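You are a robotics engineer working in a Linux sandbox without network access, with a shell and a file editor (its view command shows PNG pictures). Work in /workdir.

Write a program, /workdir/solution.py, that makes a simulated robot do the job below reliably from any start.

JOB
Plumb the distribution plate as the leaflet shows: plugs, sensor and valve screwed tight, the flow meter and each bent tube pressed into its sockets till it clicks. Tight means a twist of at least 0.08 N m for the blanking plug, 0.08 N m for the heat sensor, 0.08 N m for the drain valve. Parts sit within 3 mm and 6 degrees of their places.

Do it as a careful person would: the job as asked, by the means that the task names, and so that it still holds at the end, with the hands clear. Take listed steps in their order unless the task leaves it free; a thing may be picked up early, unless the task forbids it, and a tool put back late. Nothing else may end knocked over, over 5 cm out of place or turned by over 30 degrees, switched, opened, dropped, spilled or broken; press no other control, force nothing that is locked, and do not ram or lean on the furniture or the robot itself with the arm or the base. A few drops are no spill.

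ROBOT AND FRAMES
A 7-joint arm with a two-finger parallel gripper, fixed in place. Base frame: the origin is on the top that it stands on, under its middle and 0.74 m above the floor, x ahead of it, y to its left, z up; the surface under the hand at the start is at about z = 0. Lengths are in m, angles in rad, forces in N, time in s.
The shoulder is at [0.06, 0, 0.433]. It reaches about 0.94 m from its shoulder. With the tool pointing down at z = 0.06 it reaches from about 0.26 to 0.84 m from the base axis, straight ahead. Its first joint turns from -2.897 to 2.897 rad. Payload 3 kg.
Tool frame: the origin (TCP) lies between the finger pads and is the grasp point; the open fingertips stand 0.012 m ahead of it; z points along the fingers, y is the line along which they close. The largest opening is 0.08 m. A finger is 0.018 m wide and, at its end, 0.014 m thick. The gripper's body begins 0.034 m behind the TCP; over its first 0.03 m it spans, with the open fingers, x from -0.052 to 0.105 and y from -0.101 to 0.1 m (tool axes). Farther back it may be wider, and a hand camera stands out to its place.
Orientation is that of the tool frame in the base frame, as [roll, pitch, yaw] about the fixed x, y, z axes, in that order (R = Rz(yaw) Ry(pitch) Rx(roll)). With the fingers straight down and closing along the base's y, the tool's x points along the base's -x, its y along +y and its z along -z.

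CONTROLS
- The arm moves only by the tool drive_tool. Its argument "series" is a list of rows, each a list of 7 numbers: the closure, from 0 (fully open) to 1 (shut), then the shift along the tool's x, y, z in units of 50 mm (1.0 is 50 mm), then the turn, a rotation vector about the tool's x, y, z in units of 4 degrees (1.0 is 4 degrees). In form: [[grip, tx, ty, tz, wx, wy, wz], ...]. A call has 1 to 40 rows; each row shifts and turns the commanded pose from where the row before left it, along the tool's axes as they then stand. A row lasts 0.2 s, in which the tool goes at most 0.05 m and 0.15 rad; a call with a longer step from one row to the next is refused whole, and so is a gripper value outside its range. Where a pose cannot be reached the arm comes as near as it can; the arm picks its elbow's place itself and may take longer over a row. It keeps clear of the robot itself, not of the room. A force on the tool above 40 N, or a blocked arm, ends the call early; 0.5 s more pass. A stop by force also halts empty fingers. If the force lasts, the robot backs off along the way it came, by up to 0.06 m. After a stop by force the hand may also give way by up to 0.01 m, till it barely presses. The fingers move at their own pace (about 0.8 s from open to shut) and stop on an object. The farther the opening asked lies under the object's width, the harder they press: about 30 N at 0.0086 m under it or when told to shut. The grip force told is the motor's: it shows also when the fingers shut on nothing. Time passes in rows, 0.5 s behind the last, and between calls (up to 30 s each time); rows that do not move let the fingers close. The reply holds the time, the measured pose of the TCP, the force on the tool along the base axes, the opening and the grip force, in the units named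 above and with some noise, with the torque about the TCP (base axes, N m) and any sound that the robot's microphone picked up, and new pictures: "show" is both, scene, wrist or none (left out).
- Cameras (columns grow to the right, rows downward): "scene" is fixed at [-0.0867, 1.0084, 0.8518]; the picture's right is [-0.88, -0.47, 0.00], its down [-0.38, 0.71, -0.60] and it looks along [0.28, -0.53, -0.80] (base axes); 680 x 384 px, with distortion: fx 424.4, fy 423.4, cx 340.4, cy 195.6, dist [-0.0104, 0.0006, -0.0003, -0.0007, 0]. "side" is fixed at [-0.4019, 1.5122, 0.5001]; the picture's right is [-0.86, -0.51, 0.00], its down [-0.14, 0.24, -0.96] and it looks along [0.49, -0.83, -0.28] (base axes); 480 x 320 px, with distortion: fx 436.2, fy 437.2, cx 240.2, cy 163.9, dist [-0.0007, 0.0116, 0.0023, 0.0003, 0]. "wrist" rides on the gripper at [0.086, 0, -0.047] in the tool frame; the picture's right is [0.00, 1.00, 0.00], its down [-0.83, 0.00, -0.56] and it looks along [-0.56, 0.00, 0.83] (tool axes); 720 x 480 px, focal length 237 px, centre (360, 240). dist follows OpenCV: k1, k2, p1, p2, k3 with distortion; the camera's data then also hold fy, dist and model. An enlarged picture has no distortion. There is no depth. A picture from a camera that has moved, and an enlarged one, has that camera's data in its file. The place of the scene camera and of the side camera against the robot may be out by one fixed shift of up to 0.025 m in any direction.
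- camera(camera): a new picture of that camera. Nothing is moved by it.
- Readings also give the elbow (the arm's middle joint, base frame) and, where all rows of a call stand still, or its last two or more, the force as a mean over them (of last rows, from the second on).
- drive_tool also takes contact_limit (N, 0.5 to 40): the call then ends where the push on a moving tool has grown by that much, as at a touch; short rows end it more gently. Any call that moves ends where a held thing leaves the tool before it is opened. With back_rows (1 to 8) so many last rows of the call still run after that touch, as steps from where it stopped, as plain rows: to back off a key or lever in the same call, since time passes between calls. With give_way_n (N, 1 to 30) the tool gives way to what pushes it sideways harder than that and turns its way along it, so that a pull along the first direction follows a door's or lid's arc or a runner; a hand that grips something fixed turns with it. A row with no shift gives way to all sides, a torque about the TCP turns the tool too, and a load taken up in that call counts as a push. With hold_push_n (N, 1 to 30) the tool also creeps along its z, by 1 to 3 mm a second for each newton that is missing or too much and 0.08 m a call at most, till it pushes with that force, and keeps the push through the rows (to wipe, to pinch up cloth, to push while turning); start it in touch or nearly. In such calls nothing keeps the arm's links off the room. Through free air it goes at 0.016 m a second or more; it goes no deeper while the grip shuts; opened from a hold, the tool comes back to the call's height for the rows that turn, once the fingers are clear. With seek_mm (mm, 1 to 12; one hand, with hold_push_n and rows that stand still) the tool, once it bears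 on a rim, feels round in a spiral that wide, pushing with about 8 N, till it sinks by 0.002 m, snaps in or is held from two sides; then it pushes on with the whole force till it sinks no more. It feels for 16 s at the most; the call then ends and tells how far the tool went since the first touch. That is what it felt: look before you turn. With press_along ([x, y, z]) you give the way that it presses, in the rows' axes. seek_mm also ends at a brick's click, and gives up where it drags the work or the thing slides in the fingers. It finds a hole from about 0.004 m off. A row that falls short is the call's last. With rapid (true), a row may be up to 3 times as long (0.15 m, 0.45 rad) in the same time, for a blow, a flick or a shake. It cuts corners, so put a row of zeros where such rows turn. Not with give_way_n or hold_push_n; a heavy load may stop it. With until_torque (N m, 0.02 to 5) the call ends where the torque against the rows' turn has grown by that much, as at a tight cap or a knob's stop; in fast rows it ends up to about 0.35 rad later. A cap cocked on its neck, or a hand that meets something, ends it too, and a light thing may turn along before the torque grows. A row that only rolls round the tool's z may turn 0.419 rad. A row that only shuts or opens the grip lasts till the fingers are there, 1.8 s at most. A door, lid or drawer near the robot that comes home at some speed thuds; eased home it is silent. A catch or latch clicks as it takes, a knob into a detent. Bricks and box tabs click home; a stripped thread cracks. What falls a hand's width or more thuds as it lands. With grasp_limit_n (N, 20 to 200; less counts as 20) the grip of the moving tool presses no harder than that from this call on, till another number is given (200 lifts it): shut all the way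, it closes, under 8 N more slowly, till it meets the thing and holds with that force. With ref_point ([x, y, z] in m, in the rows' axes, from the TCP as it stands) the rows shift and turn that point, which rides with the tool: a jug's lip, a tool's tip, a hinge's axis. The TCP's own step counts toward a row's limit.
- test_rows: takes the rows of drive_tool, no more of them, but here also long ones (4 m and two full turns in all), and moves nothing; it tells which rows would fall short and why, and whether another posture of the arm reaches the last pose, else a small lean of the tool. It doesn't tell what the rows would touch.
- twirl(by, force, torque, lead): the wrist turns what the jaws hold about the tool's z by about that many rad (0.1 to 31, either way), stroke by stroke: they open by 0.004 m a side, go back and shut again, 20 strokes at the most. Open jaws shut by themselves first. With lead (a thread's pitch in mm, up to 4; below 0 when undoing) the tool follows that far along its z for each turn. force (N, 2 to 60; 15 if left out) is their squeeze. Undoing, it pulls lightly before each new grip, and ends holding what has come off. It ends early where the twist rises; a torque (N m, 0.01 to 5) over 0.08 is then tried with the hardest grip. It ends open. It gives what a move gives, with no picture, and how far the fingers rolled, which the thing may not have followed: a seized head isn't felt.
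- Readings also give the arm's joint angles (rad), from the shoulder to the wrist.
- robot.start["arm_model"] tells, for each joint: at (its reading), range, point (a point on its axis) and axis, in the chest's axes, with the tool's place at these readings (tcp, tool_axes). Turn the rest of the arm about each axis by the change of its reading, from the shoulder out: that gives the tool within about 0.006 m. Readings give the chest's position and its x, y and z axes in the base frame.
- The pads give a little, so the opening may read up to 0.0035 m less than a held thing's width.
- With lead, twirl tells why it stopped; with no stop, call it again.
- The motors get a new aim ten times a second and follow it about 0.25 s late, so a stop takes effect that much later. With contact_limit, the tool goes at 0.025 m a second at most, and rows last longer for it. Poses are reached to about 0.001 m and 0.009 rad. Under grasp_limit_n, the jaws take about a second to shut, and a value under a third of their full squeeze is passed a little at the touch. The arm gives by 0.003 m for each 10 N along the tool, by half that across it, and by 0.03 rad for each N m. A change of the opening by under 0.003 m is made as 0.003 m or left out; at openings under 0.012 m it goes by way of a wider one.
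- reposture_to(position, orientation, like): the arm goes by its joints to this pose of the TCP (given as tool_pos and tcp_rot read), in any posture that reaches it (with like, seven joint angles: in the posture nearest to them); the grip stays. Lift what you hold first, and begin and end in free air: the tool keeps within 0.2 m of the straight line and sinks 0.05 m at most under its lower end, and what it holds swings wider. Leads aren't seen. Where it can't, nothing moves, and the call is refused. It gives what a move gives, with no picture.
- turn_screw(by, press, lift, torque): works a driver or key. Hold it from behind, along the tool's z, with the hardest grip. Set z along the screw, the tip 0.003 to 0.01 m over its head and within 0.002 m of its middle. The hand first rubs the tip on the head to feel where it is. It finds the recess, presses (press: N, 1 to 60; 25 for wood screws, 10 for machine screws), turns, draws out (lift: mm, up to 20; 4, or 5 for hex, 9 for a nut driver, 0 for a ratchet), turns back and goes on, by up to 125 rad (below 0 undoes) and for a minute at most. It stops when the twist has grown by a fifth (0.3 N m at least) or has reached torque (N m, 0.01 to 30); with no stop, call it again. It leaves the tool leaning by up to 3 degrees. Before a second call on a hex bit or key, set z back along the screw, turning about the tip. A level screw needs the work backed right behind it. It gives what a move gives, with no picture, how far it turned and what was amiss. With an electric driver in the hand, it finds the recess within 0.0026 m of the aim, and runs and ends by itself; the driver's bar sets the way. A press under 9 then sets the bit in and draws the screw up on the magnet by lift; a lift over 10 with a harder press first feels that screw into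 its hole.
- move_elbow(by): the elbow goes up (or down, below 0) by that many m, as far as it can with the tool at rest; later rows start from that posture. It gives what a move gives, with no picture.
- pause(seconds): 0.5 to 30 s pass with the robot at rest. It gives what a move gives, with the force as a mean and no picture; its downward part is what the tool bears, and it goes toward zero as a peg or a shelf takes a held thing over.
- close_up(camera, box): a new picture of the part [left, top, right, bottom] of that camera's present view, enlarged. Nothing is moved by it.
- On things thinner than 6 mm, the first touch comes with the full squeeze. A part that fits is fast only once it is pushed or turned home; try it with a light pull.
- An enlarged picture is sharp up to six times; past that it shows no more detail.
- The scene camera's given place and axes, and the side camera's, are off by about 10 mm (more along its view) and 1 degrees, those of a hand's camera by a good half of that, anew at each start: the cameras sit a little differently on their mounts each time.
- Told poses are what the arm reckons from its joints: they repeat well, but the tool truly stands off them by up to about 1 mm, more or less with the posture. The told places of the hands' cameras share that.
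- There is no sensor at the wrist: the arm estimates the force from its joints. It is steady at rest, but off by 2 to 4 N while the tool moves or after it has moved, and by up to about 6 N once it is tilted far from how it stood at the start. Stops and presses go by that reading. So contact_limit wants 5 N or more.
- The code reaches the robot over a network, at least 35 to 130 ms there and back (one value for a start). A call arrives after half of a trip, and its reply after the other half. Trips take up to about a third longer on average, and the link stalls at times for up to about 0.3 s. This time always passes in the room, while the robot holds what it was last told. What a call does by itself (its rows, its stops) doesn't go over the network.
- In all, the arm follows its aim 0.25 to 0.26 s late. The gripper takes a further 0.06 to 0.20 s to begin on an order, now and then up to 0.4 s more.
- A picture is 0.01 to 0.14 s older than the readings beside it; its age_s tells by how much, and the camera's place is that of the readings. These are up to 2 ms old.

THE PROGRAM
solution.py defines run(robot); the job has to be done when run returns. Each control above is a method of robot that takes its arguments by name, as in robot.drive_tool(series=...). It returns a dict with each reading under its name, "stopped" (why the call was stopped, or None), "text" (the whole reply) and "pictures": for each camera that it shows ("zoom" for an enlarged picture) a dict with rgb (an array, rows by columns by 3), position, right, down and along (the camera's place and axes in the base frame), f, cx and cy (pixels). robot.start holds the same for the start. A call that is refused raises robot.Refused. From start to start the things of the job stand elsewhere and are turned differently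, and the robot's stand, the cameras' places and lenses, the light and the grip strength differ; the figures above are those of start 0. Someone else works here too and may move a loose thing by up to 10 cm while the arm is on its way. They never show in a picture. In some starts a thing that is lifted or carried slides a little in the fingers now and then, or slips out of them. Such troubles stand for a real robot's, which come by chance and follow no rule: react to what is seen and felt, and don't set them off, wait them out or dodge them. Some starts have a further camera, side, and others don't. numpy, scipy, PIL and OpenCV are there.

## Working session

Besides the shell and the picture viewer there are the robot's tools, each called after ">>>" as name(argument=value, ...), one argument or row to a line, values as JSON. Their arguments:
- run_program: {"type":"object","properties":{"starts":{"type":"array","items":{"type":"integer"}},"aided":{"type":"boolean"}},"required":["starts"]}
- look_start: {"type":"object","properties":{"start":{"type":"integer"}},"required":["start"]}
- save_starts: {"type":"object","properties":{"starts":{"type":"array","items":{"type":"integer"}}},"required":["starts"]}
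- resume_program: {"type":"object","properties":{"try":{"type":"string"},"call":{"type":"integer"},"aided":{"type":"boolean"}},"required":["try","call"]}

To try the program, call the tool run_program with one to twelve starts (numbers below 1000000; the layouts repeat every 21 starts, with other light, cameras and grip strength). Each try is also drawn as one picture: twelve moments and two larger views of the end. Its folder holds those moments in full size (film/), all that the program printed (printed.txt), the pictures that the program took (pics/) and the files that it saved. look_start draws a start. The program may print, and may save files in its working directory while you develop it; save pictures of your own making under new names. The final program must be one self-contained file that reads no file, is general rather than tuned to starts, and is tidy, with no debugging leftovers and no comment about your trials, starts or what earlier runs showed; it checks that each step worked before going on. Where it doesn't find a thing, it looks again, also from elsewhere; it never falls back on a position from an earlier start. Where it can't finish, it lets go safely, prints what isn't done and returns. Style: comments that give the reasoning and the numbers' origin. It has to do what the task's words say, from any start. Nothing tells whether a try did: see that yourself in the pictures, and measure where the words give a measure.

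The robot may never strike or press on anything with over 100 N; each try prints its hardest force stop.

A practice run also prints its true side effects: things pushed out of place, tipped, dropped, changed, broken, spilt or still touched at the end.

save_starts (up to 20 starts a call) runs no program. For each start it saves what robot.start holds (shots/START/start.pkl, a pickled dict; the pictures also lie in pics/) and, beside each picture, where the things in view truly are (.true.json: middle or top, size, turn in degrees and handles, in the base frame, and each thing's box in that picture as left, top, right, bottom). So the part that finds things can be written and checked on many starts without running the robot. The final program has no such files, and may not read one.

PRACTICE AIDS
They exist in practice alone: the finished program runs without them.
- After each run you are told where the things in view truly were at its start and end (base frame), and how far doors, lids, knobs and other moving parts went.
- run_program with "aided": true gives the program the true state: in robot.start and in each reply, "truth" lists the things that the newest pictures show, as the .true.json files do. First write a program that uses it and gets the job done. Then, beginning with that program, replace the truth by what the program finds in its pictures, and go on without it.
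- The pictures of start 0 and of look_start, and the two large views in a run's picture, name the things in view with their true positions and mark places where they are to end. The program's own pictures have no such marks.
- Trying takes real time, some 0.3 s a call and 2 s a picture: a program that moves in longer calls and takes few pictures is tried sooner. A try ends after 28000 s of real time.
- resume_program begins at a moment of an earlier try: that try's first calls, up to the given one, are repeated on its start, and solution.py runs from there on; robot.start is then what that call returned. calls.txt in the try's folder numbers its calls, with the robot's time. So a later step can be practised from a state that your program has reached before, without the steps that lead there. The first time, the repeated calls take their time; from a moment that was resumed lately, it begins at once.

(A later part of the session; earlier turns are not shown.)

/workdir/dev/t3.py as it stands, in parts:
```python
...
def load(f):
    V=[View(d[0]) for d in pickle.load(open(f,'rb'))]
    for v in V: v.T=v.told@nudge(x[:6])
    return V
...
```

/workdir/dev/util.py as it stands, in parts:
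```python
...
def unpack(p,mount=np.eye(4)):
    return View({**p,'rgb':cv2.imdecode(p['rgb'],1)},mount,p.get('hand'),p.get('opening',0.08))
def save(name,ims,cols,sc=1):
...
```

```bash
cd /workdir && ls && cat build.sh && cat src/10_base.py src/15_plan.py src/20_arm.py
```

```text
base_dev.py
build.sh
dev
mont.py
pics
runs
shots
solution.py
src
start0
tab.py
#!/bin/bash
# build.sh [dev file]: concatenates the sources, optionally with a development tail
cd /workdir
if [ -n "$1" ]; then cat src/*.py dev/exp_head.py "$@" > solution.py; else cat src/*.py > solution.py; fi
cat src/*.py > dev/lib.py
python3 -m py_compile solution.py && rm -rf __pycache__
import cv2
import numpy as np
from scipy.optimize import least_squares
from scipy.spatial.transform import Rotation

# ------------------------------------------------------------------------------------------------
# Frames. A pose is a 4 x 4 matrix; lengths are in m, angles in rad.
# ------------------------------------------------------------------------------------------------

X, Y, Z = np.eye(3)
DEG = np.pi / 180


def frame(R=np.eye(3), p=(0, 0, 0)):
    T = np.eye(4)
    T[:3, :3], T[:3, 3] = R, p
    return T


def inv(T):
    return frame(T[:3, :3].T, -T[:3, :3].T @ T[:3, 3])


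def put(T, points):
    return np.asarray(points) @ T[:3, :3].T + T[:3, 3]


def rot(vector):
    return cv2.Rodrigues(np.asarray(vector, float))[0]


def rotvec(R):
    return Rotation.from_matrix(R).as_rotvec()


def nudge(step):
    """The pose made of a shift and a rotation vector."""
    return frame(rot(step[3:6]), step[:3])


def shifted(T, by):
    return frame(T[:3, :3], T[:3, 3] + by)


def unit(v):
    return v / np.maximum(np.linalg.norm(v, axis=-1, keepdims=True), 1e-12)


def length(v):
    return np.sqrt(np.einsum('...i,...i', v, v))


def wrap(angle):
    return (angle + np.pi) % (2 * np.pi) - np.pi


def swing(a, b):
    """The smallest rotation that takes direction a to direction b."""
    axis = np.cross(a, b)
    return rot(unit(axis) * np.arctan2(length(axis), a @ b))


def lean(T, axis=2):
    """How far one of the pose's axes is from pointing straight up."""
    return np.arccos(np.clip(T[2, axis], -1, 1))


def apart(A, B):
    """Distance and angle between two poses."""
    return length(A[:3, 3] - B[:3, 3]), length(rotvec(A[:3, :3].T @ B[:3, :3]))


def hand_down(heading):
    """Fingers straight down, with the hand's camera looking toward the heading."""
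    return rot(Z * heading) @ np.diag([-1.0, 1.0, -1.0])


class Trouble(Exception):
    """A step did not go as planned; the caller looks again and tries anew."""


# ------------------------------------------------------------------------------------------------
# The plate. Its frame lies on the table under its middle: x runs along the columns and y along the
# rows of the leaflet's view from above. Sizes were triangulated from pictures of the hand's camera.
# ------------------------------------------------------------------------------------------------

PITCH = 0.05
PLATE_TOP, PORT_TOP, SOCKET_TOP = 0.026, 0.031, 0.0415
SOCKET_RADIUS, PORT_RADIUS = 0.0112, 0.0105
CHANNEL_HALF_WIDTH = 0.0085
PORTS = [(0, 0), (2, 0), (3, 0), (5, 0), (5, 3)]
NODES = [(c, r) for c in range(6) for r in range(4) if (c, r) not in [(1, 2), (2, 1), (4, 1)]]
CHANNELS = [((0, 3), (0, 2)), ((1, 3), (2, 3)), ((3, 3), (2, 2)), ((4, 3), (5, 3)), ((5, 3), (5, 2)),
            ((3, 2), (4, 2)), ((0, 1), (0, 0)), ((1, 1), (3, 1)), ((1, 0), (3, 0)), ((4, 0), (5, 0)),
            ((5, 0), (5, 1))]


def node(column_row, z=0.0):
    return np.array([(column_row[0] - 2.5) * PITCH, (column_row[1] - 1.5) * PITCH, z])


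# ------------------------------------------------------------------------------------------------
# The arm
# ------------------------------------------------------------------------------------------------

SHOULDER = np.array([0.06, 0.0])
OPEN = 0.08                         # the gripper's largest opening
SPIN_LOW, SPIN_HIGH = -2.07, 3.64   # heading of the hand against the arm's own, from the last joint's range


def polar(T):
    """A hand pose as radius, bearing and height about the shoulder, tilt vector and spin."""
    x, y = T[:2, 3] - SHOULDER
    bearing = np.arctan2(y, x)
    R = rot(-Z * bearing) @ T[:3, :3]
    tilt = swing(-Z, R[:, 2])
    back = -(tilt.T @ R)[:, 0]
    middle = (SPIN_LOW + SPIN_HIGH) / 2
    spin = middle + wrap(np.arctan2(back[1], back[0]) - middle)
    return np.array([np.hypot(x, y), bearing, T[2, 3], *rotvec(tilt)[:2], spin])


def from_polar(c):
    R = rot(Z * c[1]) @ rot([c[3], c[4], 0]) @ hand_down(c[5])
    return frame(R, [*(SHOULDER + c[0] * np.array([np.cos(c[1]), np.sin(c[1])])), c[2]])


def arc(A, B):
    """Poses from A to B round the shoulder, so that neither the body nor the wrist's stop is crossed."""
    a, b = polar(A), polar(B)
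    n = int(max(abs(b[1] - a[1]) / 0.35, abs(b[5] - a[5]) / 0.8, length(b[3:5] - a[3:5]) / 0.5)) + 1
    return [from_polar(a + (b - a) * k / n) for k in range(1, n)] + [B]


class Kinematics:
    """The arm's joints after robot.start['arm_model'], for many poses at once."""

    def __init__(self, start):
        model, chest = start['arm_model'], np.array(start['chest position'])
        self.at, self.axes = np.array(model['at']), unit(np.array(model['axis']))
        self.points = np.array(model['point']) + chest
        self.low, self.high = np.array(model['range']).T
        self.tool = frame(np.array(model['tool_axes']).T, np.array(model['tcp']) + chest)

    def forward(self, q):
        """Tool poses and Jacobians."""
        R, p = np.tile(np.eye(3), (len(q), 1, 1)), np.zeros((len(q), 3))
        axes, points = [], []
        for i in range(7):
            axes.append(R @ self.axes[i])
            points.append(R @ self.points[i] + p)
            R = R @ Rotation.from_rotvec(np.outer(q[:, i] - self.at[i], self.axes[i])).as_matrix()
            p = points[-1] - R @ self.points[i]
        T = np.tile(np.eye(4), (len(q), 1, 1))
        T[:, :3, :3], T[:, :3, 3] = R @ self.tool[:3, :3], R @ self.tool[:3, 3] + p
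        return T, np.stack([np.c_[np.cross(a, T[:, :3, 3] - b), a] for a, b in zip(axes, points)], 2)

    def solve(self, poses):
        """Elbow-up postures for the poses, and how far each stays from the joints' stops (below 0: none)."""
        poses = np.asarray(poses)
        c = np.array([polar(T) for T in poses])
        q = np.tile([0, 0.3, 0, 2.3, 0, 0.7, 0], (len(poses), 1)).astype(float)
        q[:, 0], q[:, 6] = c[:, 1], -c[:, 5]
        # Joints 3 and 5 are dear, so that the elbow leaves the arm's plane only where it has to.
        ease = np.array([1, 1, 0.15, 1, 0.5, 1, 1])
        for _ in range(25):
            T, J = self.forward(q)
            turn = Rotation.from_matrix(poses[:, :3, :3] @ T[:, :3, :3].transpose(0, 2, 1)).as_rotvec()
            error = np.c_[poses[:, :3, 3] - T[:, :3, 3], turn]
            WJt = (J * ease).transpose(0, 2, 1)
            step = (WJt @ np.linalg.solve(J @ WJt + 1e-4 * np.eye(6), error[..., None]))[..., 0]
            q = np.clip(q + step * np.minimum(1, 0.4 / (abs(step).max(1, keepdims=True) + 1e-9)), self.low, self.high)
        room = np.minimum(q - self.low, self.high - q).min(1)
        return q, np.where(length(error) < 0.002, room, -1)


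class Arm:
    """Turns poses into the robot's rows, and remembers the pose that was last commanded."""

    def __init__(self, robot):
        self.robot = robot
        self.joints = Kinematics(robot.start)
        self.opening = OPEN
        self.note(robot.start, anew=True)

    def note(self, reply, anew=False):
        self.reply = reply
        self.pose = frame(Rotation.from_euler('xyz', reply['tcp_rot']).as_matrix(), reply['tool_pos'])
        self.force = np.array(reply.get('mean force', reply['ft_force']))
        self.width = reply['grip_width']
        if anew or reply['stopped']:
            self.aim = self.pose
        return reply

    def rows(self, poses, step=0.045, turn=0.14, start=None):
        rows, A = [], self.aim if start is None else start
        for B in poses:
            shift, spin = B[:3, 3] - A[:3, 3], rotvec(A[:3, :3].T @ B[:3, :3])
            n = int(max(length(shift) / step, length(spin) / turn)) + 1
            for k in range(n):
                R = A[:3, :3] @ rot(spin * k / n)
                rows.append([1 - self.opening / OPEN, *(R.T @ shift / n / 0.05), *(spin / n / (4 * DEG))])
            A = B
        return np.array(rows).tolist()

    def follow(self, poses, step=0.045, rest=0, **options):
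        """Go straight from pose to pose. Tells whether the whole way was gone."""
        rows = self.rows(poses, step) + [[1 - self.opening / OPEN] + [0.0] * 6] * rest
        self.aim = poses[-1]
        for i in range(0, len(rows), 40):
            if self.note(self.robot.drive_tool(series=rows[i:i + 40], **options))['stopped']:
                return False
        return True

    def reaches(self, poses):
        rows = self.rows(poses, 0.12, 0.5)
        try:
            return 'fall short' not in self.robot.test_rows(series=rows)['text']
        except self.robot.Refused:
            return False

    def reposture(self, T):
        """Go to T by the joints, in the elbow-up posture. Rows alone let the elbow wander off."""
        q, room = self.joints.solve([T])
        if room[0] < 0:
            return False
        try:
            self.note(self.robot.reposture_to(position=T[:3, 3].tolist(), like=q[0].tolist(),
                                              orientation=Rotation.from_matrix(T[:3, :3]).as_euler('xyz').tolist()))
        except self.robot.Refused:
            return False
        self.aim = self.pose
        return not self.reply['stopped']

    def grip(self, opening, **options):
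        self.opening = float(np.clip(opening, 0, OPEN))
        self.follow([self.aim], **options)
```

```bash
cd /workdir && cat src/30_view.py && cat dev/e2.py dev/util.py dev/exp_head.py
```

```text
# ------------------------------------------------------------------------------------------------
# Pictures, and the plate as a calibration target
# ------------------------------------------------------------------------------------------------

# The hand's camera in the tool frame as the robot's description gives it.
CAMERA = frame(np.array([[0, -0.8275, -0.5615], [1, 0, 0], [0, -0.5615, 0.8275]]), [0.0855, 0.001, -0.0475])
FOCAL, CENTRE, PICTURE = 236.6, np.array([360, 240]), np.array([720, 480])


class View:
    """A picture with the pose of its camera; mount is the correction of the told pose."""

    def __init__(self, picture, mount=np.eye(4), hand=None, opening=OPEN):
        self.rgb = picture['rgb']
        self.size = np.array(self.rgb.shape[1::-1])
        self.f = picture['f']
        self.centre = np.array([picture['cx'], picture['cy']]) - 0.5
        u, _, v = np.linalg.svd(np.stack([picture[axis] for axis in ('right', 'down', 'along')], 1))
        self.told = frame(u @ v, picture['position'])
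        self.hand, self.opening = hand, opening
        self.remount(mount)

    def remount(self, mount):
        self.pose = self.told @ mount
        self.eye = self.pose[:3, 3]

    def pixels(self, points):
        q = (points - self.eye) @ self.pose[:3, :3]
        return q[..., :2] / np.maximum(q[..., 2:], 1e-3) * self.f + self.centre

    def shows(self, uv, margin=0):
        return ((uv >= margin) & (uv <= self.size - 1 - margin)).all(-1)

    def overhead(self, image, T, xs, ys, z=0.0):
        """The image as it falls on the plane z of frame T, sampled at xs, ys."""
        points = np.stack(np.broadcast_arrays(xs[None], ys[:, None], z), -1)
        return cv2.remap(image, self.pixels(put(T, points)).astype(np.float32), None, cv2.INTER_LINEAR)


def sample(image, uv):
    """Bilinear samples at an (n, m, 2) array of pixels."""
    return cv2.remap(image, uv.astype(np.float32), None, cv2.INTER_LINEAR, borderMode=cv2.BORDER_REPLICATE)


def channel_stencil(res, yaw):
    """The blue channels of a plate turned by yaw, drawn at res m a pixel."""
    fine, R = res / 4, rot(Z * yaw)
    half = np.ceil(abs(R[:2, :2]) @ [0.15, 0.1] / res).astype(int)
    image = np.zeros(8 * half[::-1] + 4, np.uint8)
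    at = {n: tuple(np.round((R @ node(n))[:2] / fine + 4 * half + 1.5).astype(int).tolist()) for n in NODES}
    for a, b in CHANNELS:
        cv2.line(image, at[a], at[b], 255, int(2 * CHANNEL_HALF_WIDTH / fine))
    for n in NODES:
        cv2.circle(image, at[n], int(SOCKET_RADIUS / fine), 0, -1)
    return cv2.resize(image, None, fx=0.25, fy=0.25, interpolation=cv2.INTER_AREA).astype(np.float32), half


def match_plate(view, around, reach, yaws, res):
    """Correlates the picture with the channels' pattern near a pose. Gives the score and the pose."""
    rgb = view.rgb.astype(np.float32)
    blue = (rgb[..., 2] - rgb[..., 0]) / (rgb.sum(-1) + 60)
    blue = np.clip(blue - cv2.GaussianBlur(blue, (0, 0), view.f * 0.04), -0.05, 0.1)
    axis = np.arange(-reach - 0.19, reach + 0.19, res)
    top = view.overhead(blue, around, axis, axis, PLATE_TOP)
    top += 0.004 * (np.indices(top.shape).sum(0) % 2)      # a faint chequer keeps blank areas from scoring
    best = -1.0, around
    for yaw in yaws:
        stencil, half = channel_stencil(res, yaw)
        _, score, _, at = cv2.minMaxLoc(cv2.matchTemplate(top, stencil, cv2.TM_CCOEFF_NORMED))
        if score > best[0]:
            best = score, around @ frame(rot(Z * yaw), [*axis[at + half], 0])
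    return best


def search_plate(view):
    """The plate anywhere within the arm's reach."""
    _, rough = match_plate(view, frame(p=[*SHOULDER, 0]), 0.75, np.arange(0, 360, 5) * DEG, 0.005)
    return match_plate(view, rough, 0.02, np.arange(-4, 5) * DEG, 0.002)


def channel_borders():
    """Points on the long sides of the blue channels, with their outward normals."""
    points, normals = [], []
    for a, b in CHANNELS:
        a, b = node(a, PLATE_TOP), node(b, PLATE_TOP)
        along = unit(b - a)
        for s in np.arange(0.002, length(b - a), 0.003):
            for normal in np.cross(Z, along), np.cross(along, Z):
                points.append(a + s * along + CHANNEL_HALF_WIDTH * normal)
                normals.append(normal)
    return np.array(points), np.array(normals)


def measure_channels(view, plate, reach):
    """Finds the channels' borders within reach pixels: model points, pixels and pixel normals."""
    points, normals = channel_borders()
    sight = put(inv(plate), view.eye) - points
    nodes = np.array([node(n)[:2] for n in NODES])
    keep = np.ones(len(points), bool)
    for height in np.linspace(0, SOCKET_TOP - PLATE_TOP, 5):        # not behind a socket
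        passing = (points + sight * height / sight[:, 2:])[:, None, :2]
        keep &= length(passing - nodes).min(1) > SOCKET_RADIUS + 0.0025
    uv = view.pixels(put(plate, points))
    keep &= view.shows(uv, reach + 4)
    points, normals, uv = points[keep], normals[keep], uv[keep]
    if len(points) == 0:
        return points, uv, uv
    along = unit(view.pixels(put(plate, points + 1e-3 * np.cross(normals, Z))) - uv)
    across = along[:, ::-1] * [1, -1]
    across *= np.sign(((view.pixels(put(plate, points + 1e-3 * normals)) - uv) * across).sum(1))[:, None]
    image = view.rgb[..., 2] - np.float32(0.4) * view.rgb[..., 0]
    s = np.arange(-reach - 1, reach + 1.1, 0.5)
    line = uv[:, None] + across[:, None] * s[:, None]
    profile = np.mean([sample(image, line + k * along[:, None]) for k in (-1.5, -0.5, 0.5, 1.5)], 0)
    offset, height = peaks(profile[:, :-2] - profile[:, 2:], s[1:-1])
    good = height > 4
    return points[good], (uv + across * offset[:, None])[good], across[good]


def peaks(curves, s):
    """Place (by a parabola through the top) and height of each row's maximum; 0 high at a row's end."""
    i = curves[:, 1:-1].argmax(1) + 1
    a, b, c = (curves[np.arange(len(i)), i + k] for k in (-1, 0, 1))
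    offset = 0.5 * (a - c) / np.minimum(a - 2 * b + c, -1e-6)
    return s[i] + np.clip(offset, -1, 1) * (s[1] - s[0]), np.where((b >= a) & (b >= c), b, 0)


def misfit(view, plate, marks):
    points, uv, across = marks
    return ((view.pixels(put(plate, points)) - uv) * across).sum(1)


def track_plate(view, plate, reaches, sigma):
    """Fits the plate's pose in one picture; sigma holds its six coordinates near the given pose."""
    step, marks = np.zeros(6), None
    for reach in reaches:
        marks = measure_channels(view, plate @ nudge(step), reach)
        if len(marks[0]) < 20:
            return plate, None
        fit = least_squares(lambda s: np.r_[misfit(view, plate @ nudge(s), marks), s / sigma], step,
                            loss='cauchy', f_scale=reach / 5, x_scale=1e-3)
        step = fit.x
    good = abs(fit.fun[:-6]) < 0.8
    return plate @ nudge(step), [m[good] for m in marks] if good.mean() > 0.5 else None


def adjust(seen, plate, start):
    """The camera's seat and the plate's pose that explain the marks of all pictures best."""
    # The seat is off by some mm and half a degree; the plate is level on the table at z = 0.
    sigma = np.array([0.005, 0.005, 0.005, 0.009, 0.009, 0.009, 1, 1, 0.0004, 0.001, 0.001, 1])

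    def residuals(x):
        parts = [x / sigma]
        for view, marks in seen:
            view.remount(nudge(x[:6]))
            # A picture's marks share the arm's error of about 0.4 pixels, so they count as six readings.
            parts.append(misfit(view, plate @ nudge(x[6:]), marks) / 0.4 * np.sqrt(6 / max(len(marks[0]), 100)))
        return np.concatenate(parts)

    return least_squares(residuals, start, x_scale=1e-3).x


def calibrate(views, plate):
    """Solves for the camera's true seat on the hand and the plate's pose together."""
    loose, tight = np.array([0.02] * 3 + [0.03] * 3), np.array([0.001] * 3 + [0.003] * 3)
    seen = []
    for view in views:
        score, guess = match_plate(view, plate, 0.03, np.arange(-3, 4) * DEG, 0.002)
        _, marks = track_plate(view, guess, (5, 3, 2), loose)
        if score > 0.35 and marks is not None and len(marks[0]) > 100:
            seen.append((view, marks))
    if len(seen) < 3:
        raise Trouble('the plate shows in too few pictures')
    x = adjust(seen, plate, np.zeros(12))
    seen = []
    for view in views:                  # with the first estimate, glimpses of the plate count too
        view.remount(nudge(x[:6]))
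        _, marks = track_plate(view, plate @ nudge(x[6:]), (4, 2, 2), tight)
        if marks is not None and len(marks[0]) > 30:
            seen.append((view, marks))
    x = adjust(seen, plate, x)
    mount, plate = nudge(x[:6]), plate @ nudge(x[6:])
    for view in views:
        view.remount(mount)
    if len(seen) < 5 or np.median([np.median(abs(misfit(view, plate, marks))) for view, marks in seen]) > 0.8:
        raise Trouble('the pictures of the plate disagree')
    return mount, plate

SURVEY=[((0.0,0.0),0),((0.0,0.02),-1.3),((-0.22,0.05),-1.3),((-0.25,-0.03),0),((-0.2,-0.08),1.5),((0.02,0.02),1.5),((0.0,-0.05),2.9),((0.12,-0.13),2.6),((0.25,-0.03),3.1),((0.40,0.02),2.7),((0.33,0.1),1.3),((0.16,0.14),0),((0.36,0.12),-1.3)]
def viewpoint(target,distance,spin,slant,ahead=20*DEG):
    x,y=target[:2]-SHOULDER
    heading=np.arctan2(y,x)+spin
    sight=rot(Z*heading)@np.array([np.sin(slant),0,-np.cos(slant)])
    R=rot(Z*heading)@rot(-Y*(slant-ahead))@hand_down(0)
    return frame(R,target-sight*distance-R@CAMERA[:3,3])
def snap(robot,a,box):
    r=robot.close_up(camera='wrist',box=[int(b) for b in box]);p=r['pictures']['zoom']
    return p
def pack(p,a):
    q=dict(p);q['rgb']=cv2.imencode('.png',p['rgb'])[1];q['hand']=a.pose;q['opening']=a.width;q['joints']=a.reply['joint angles'];return q
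def run(robot):
    t0=time.time()
    a=Arm(robot)
    sc,plate=search_plate(View(robot.start['pictures']['scene']))
    a.follow([shifted(a.aim,Z*max(0,0.33-a.aim[2,3]))])
    def choose(c,spins,opts):
        L=[(spin,sl,d) for spin in spins for sl,d in opts]
        Ts=[viewpoint(c,d,spin,sl*DEG) for spin,sl,d in L]
        q,room=a.joints.solve(Ts)
        for T,r,l in zip(Ts,room,L):
            cam=put(inv(plate),put(T,[[0.115,0,-0.05],[0,.1,-.03],[0,-.1,-.03],[0,0,0]]))
            if (cam[:,1]>0.17+0.53*cam[:,2]).any() or r<0.1: continue
            if a.reposture(T): return l
            print('refused',l,c)
    choose(plate[:3,3],(0,),[(20,.4)])
    sc,plate=match_plate(View(snap(robot,a,[120,0,600,320])),plate,0.1,np.arange(-6,7)*DEG,0.003)
    pics=[];miss=[]
    for k,(xy,spin) in enumerate(SURVEY):
        l=choose(put(plate,[*xy,0]),(spin,spin+0.4,spin+0.8),((20,.34),(30,.36),(10,.34),(40,.4)))
        if l!=(spin,20,.34): miss.append((k,l))
        if l: pics.append(pack(snap(robot,a,[120,0,600,320]),a))
    V=[View({**p,'rgb':cv2.imdecode(p['rgb'],1)}) for p in pics]
    mount,plate=calibrate(V,plate)
    print(miss,'mount',np.r_[mount[:3,3],rotvec(mount[:3,:3])]*1e3,'plate',plate[:3,3]*1e3,round(np.degrees(np.arctan2(plate[1,0],plate[0,0])),2),'max q3',max(abs(p['joints'][2]) for p in pics))
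    close=[]
    th=[t for t in robot.start['truth'] if t['name']!='leaflet']
    for spins in ((0,-0.7,0.7,3.1,2.4),(1.5,-1.4,2.2,3.5)):
      for t in sorted(th,key=lambda t:put(inv(plate),t['centre'])[0]):
        if put(inv(plate),t['centre'])[0]<-0.18 and t['name']!='silver bent tube': continue
        c=np.array(t['centre'])
        if not choose(c,spins,((20,.26),(35,.3),(45,.35))): print('no view',t['name'],c);continue
        q=put(inv(a.pose@CAMERA@mount),c);uv=q[:2]/q[2]*FOCAL+CENTRE
        h=max(40,int((max(t['size'])*0.55+0.015)/q[2]*FOCAL))
        close.append((t,pack(snap(robot,a,[uv[0]-1.5*h,max(0,uv[1]-h),uv[0]+1.5*h,max(0,uv[1]-h)+2*h]),a)))
    pickle.dump(dict(pics=pics,close=close,mount=mount,plate=plate,truth=robot.start['truth']),open('data.pkl','wb'))
    print('real',round(time.time()-t0))
from lib import *
import pickle,time,glob,json,sys
np.set_printoptions(suppress=True,linewidth=200,precision=2)
def unpack(p,mount=np.eye(4)):
    return View({**p,'rgb':cv2.imdecode(p['rgb'],1)},mount,p.get('hand'),p.get('opening',0.08))
def save(name,ims,cols,sc=1):
    h=max(x.shape[0] for x in ims);w=max(x.shape[1] for x in ims);b=[]
    for x in ims:
        if x.ndim==2: x=np.dstack([x]*3)
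        y=np.zeros((h,w,3),np.uint8);y[:x.shape[0],:x.shape[1]]=np.clip(x,0,255)
        b.append(y if sc==1 else cv2.resize(y,None,fx=sc,fy=sc,interpolation=cv2.INTER_AREA if sc<1 else cv2.INTER_CUBIC))
    while len(b)%cols: b.append(np.zeros_like(b[0]))
    cv2.imwrite('/workdir/pics/'+name+'.png',np.vstack([np.hstack(b[i:i+cols]) for i in range(0,len(b),cols)])[...,::-1])
np.set_printoptions(suppress=True,linewidth=200,precision=2)
import pickle,time
def err6(a,T):
    return np.r_[(a.pose[:3,3]-T[:3,3]),rotvec(a.pose[:3,:3]@T[:3,:3].T)]*1e3
```

```bash
cd /workdir && ls runs runs/012_start5 start0/pics pics | head -120; cd dev && cat > v1.py <<'E'
from util import *
d=pickle.load(open('../runs/012_start5/data.pkl','rb'))
V=[unpack(p,d['mount']) for p in d['pics']]
print([v.rgb.shape for v in V],V[0].f)
save('a',[v.rgb for v in V[:12]],3,0.7)
C=[(t['name'],unpack(p,d['mount'])) for t,p in d['close']]
print([(n,v.rgb.shape,round(v.f)) for n,v in C])
save('b',[v.rgb for n,v in C],4,0.6)
E
python3 v1.py
```

```text
pics:
a.png
b.png
c.png

runs:
002_start1
004_start0
005_start0
006_start0
007_start0
008_start0
009_start0
010_start0
011_start0
011_start11
011_start5
012_start10
012_start12
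012_start15
012_start5
012_start6
012_start8

runs/012_start5:
calls.txt
data.pkl
film
film.png
pics
printed.txt
solution.py

start0/pics:
000_scene.json
000_scene.png
000_side.json
000_side.png
000_wrist.json
000_wrist.png
[(480, 720, 3), (480, 720, 3), (480, 720, 3), (480, 720, 3), (480, 720, 3), (480, 720, 3), (480, 720, 3), (480, 720, 3), (480, 720, 3), (480, 720, 3), (480, 720, 3), (480, 720, 3), (480, 720, 3)] 354.9
[('silver bent tube', (480, 720, 3), 551), ('flow meter', (480, 720, 3), 1092), ('heat sensor', (480, 720, 3), 1420), ('orange bent tube', (480, 720, 3), 737), ('blanking plug', (480, 720, 3), 1420), ('blanking plug', (480, 720, 3), 1420), ('red bent tube', (480, 720, 3), 1159), ('white bent tube', (480, 720, 3), 1159), ('drain valve', (480, 720, 3), 1420), ('blanking plug', (480, 720, 3), 1420), ('silver bent tube', (480, 720, 3), 551), ('flow meter', (480, 720, 3), 1113), ('heat sensor', (480, 720, 3), 1420), ('orange bent tube', (480, 720, 3), 737), ('blanking plug', (480, 720, 3), 1420), ('blanking plug', (480, 720, 3), 1420), ('red bent tube', (480, 720, 3), 1159), ('white bent tube', (480, 720, 3), 1320), ('drain valve', (480, 720, 3), 1420), ('blanking plug', (480, 720, 3), 1420)]
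```

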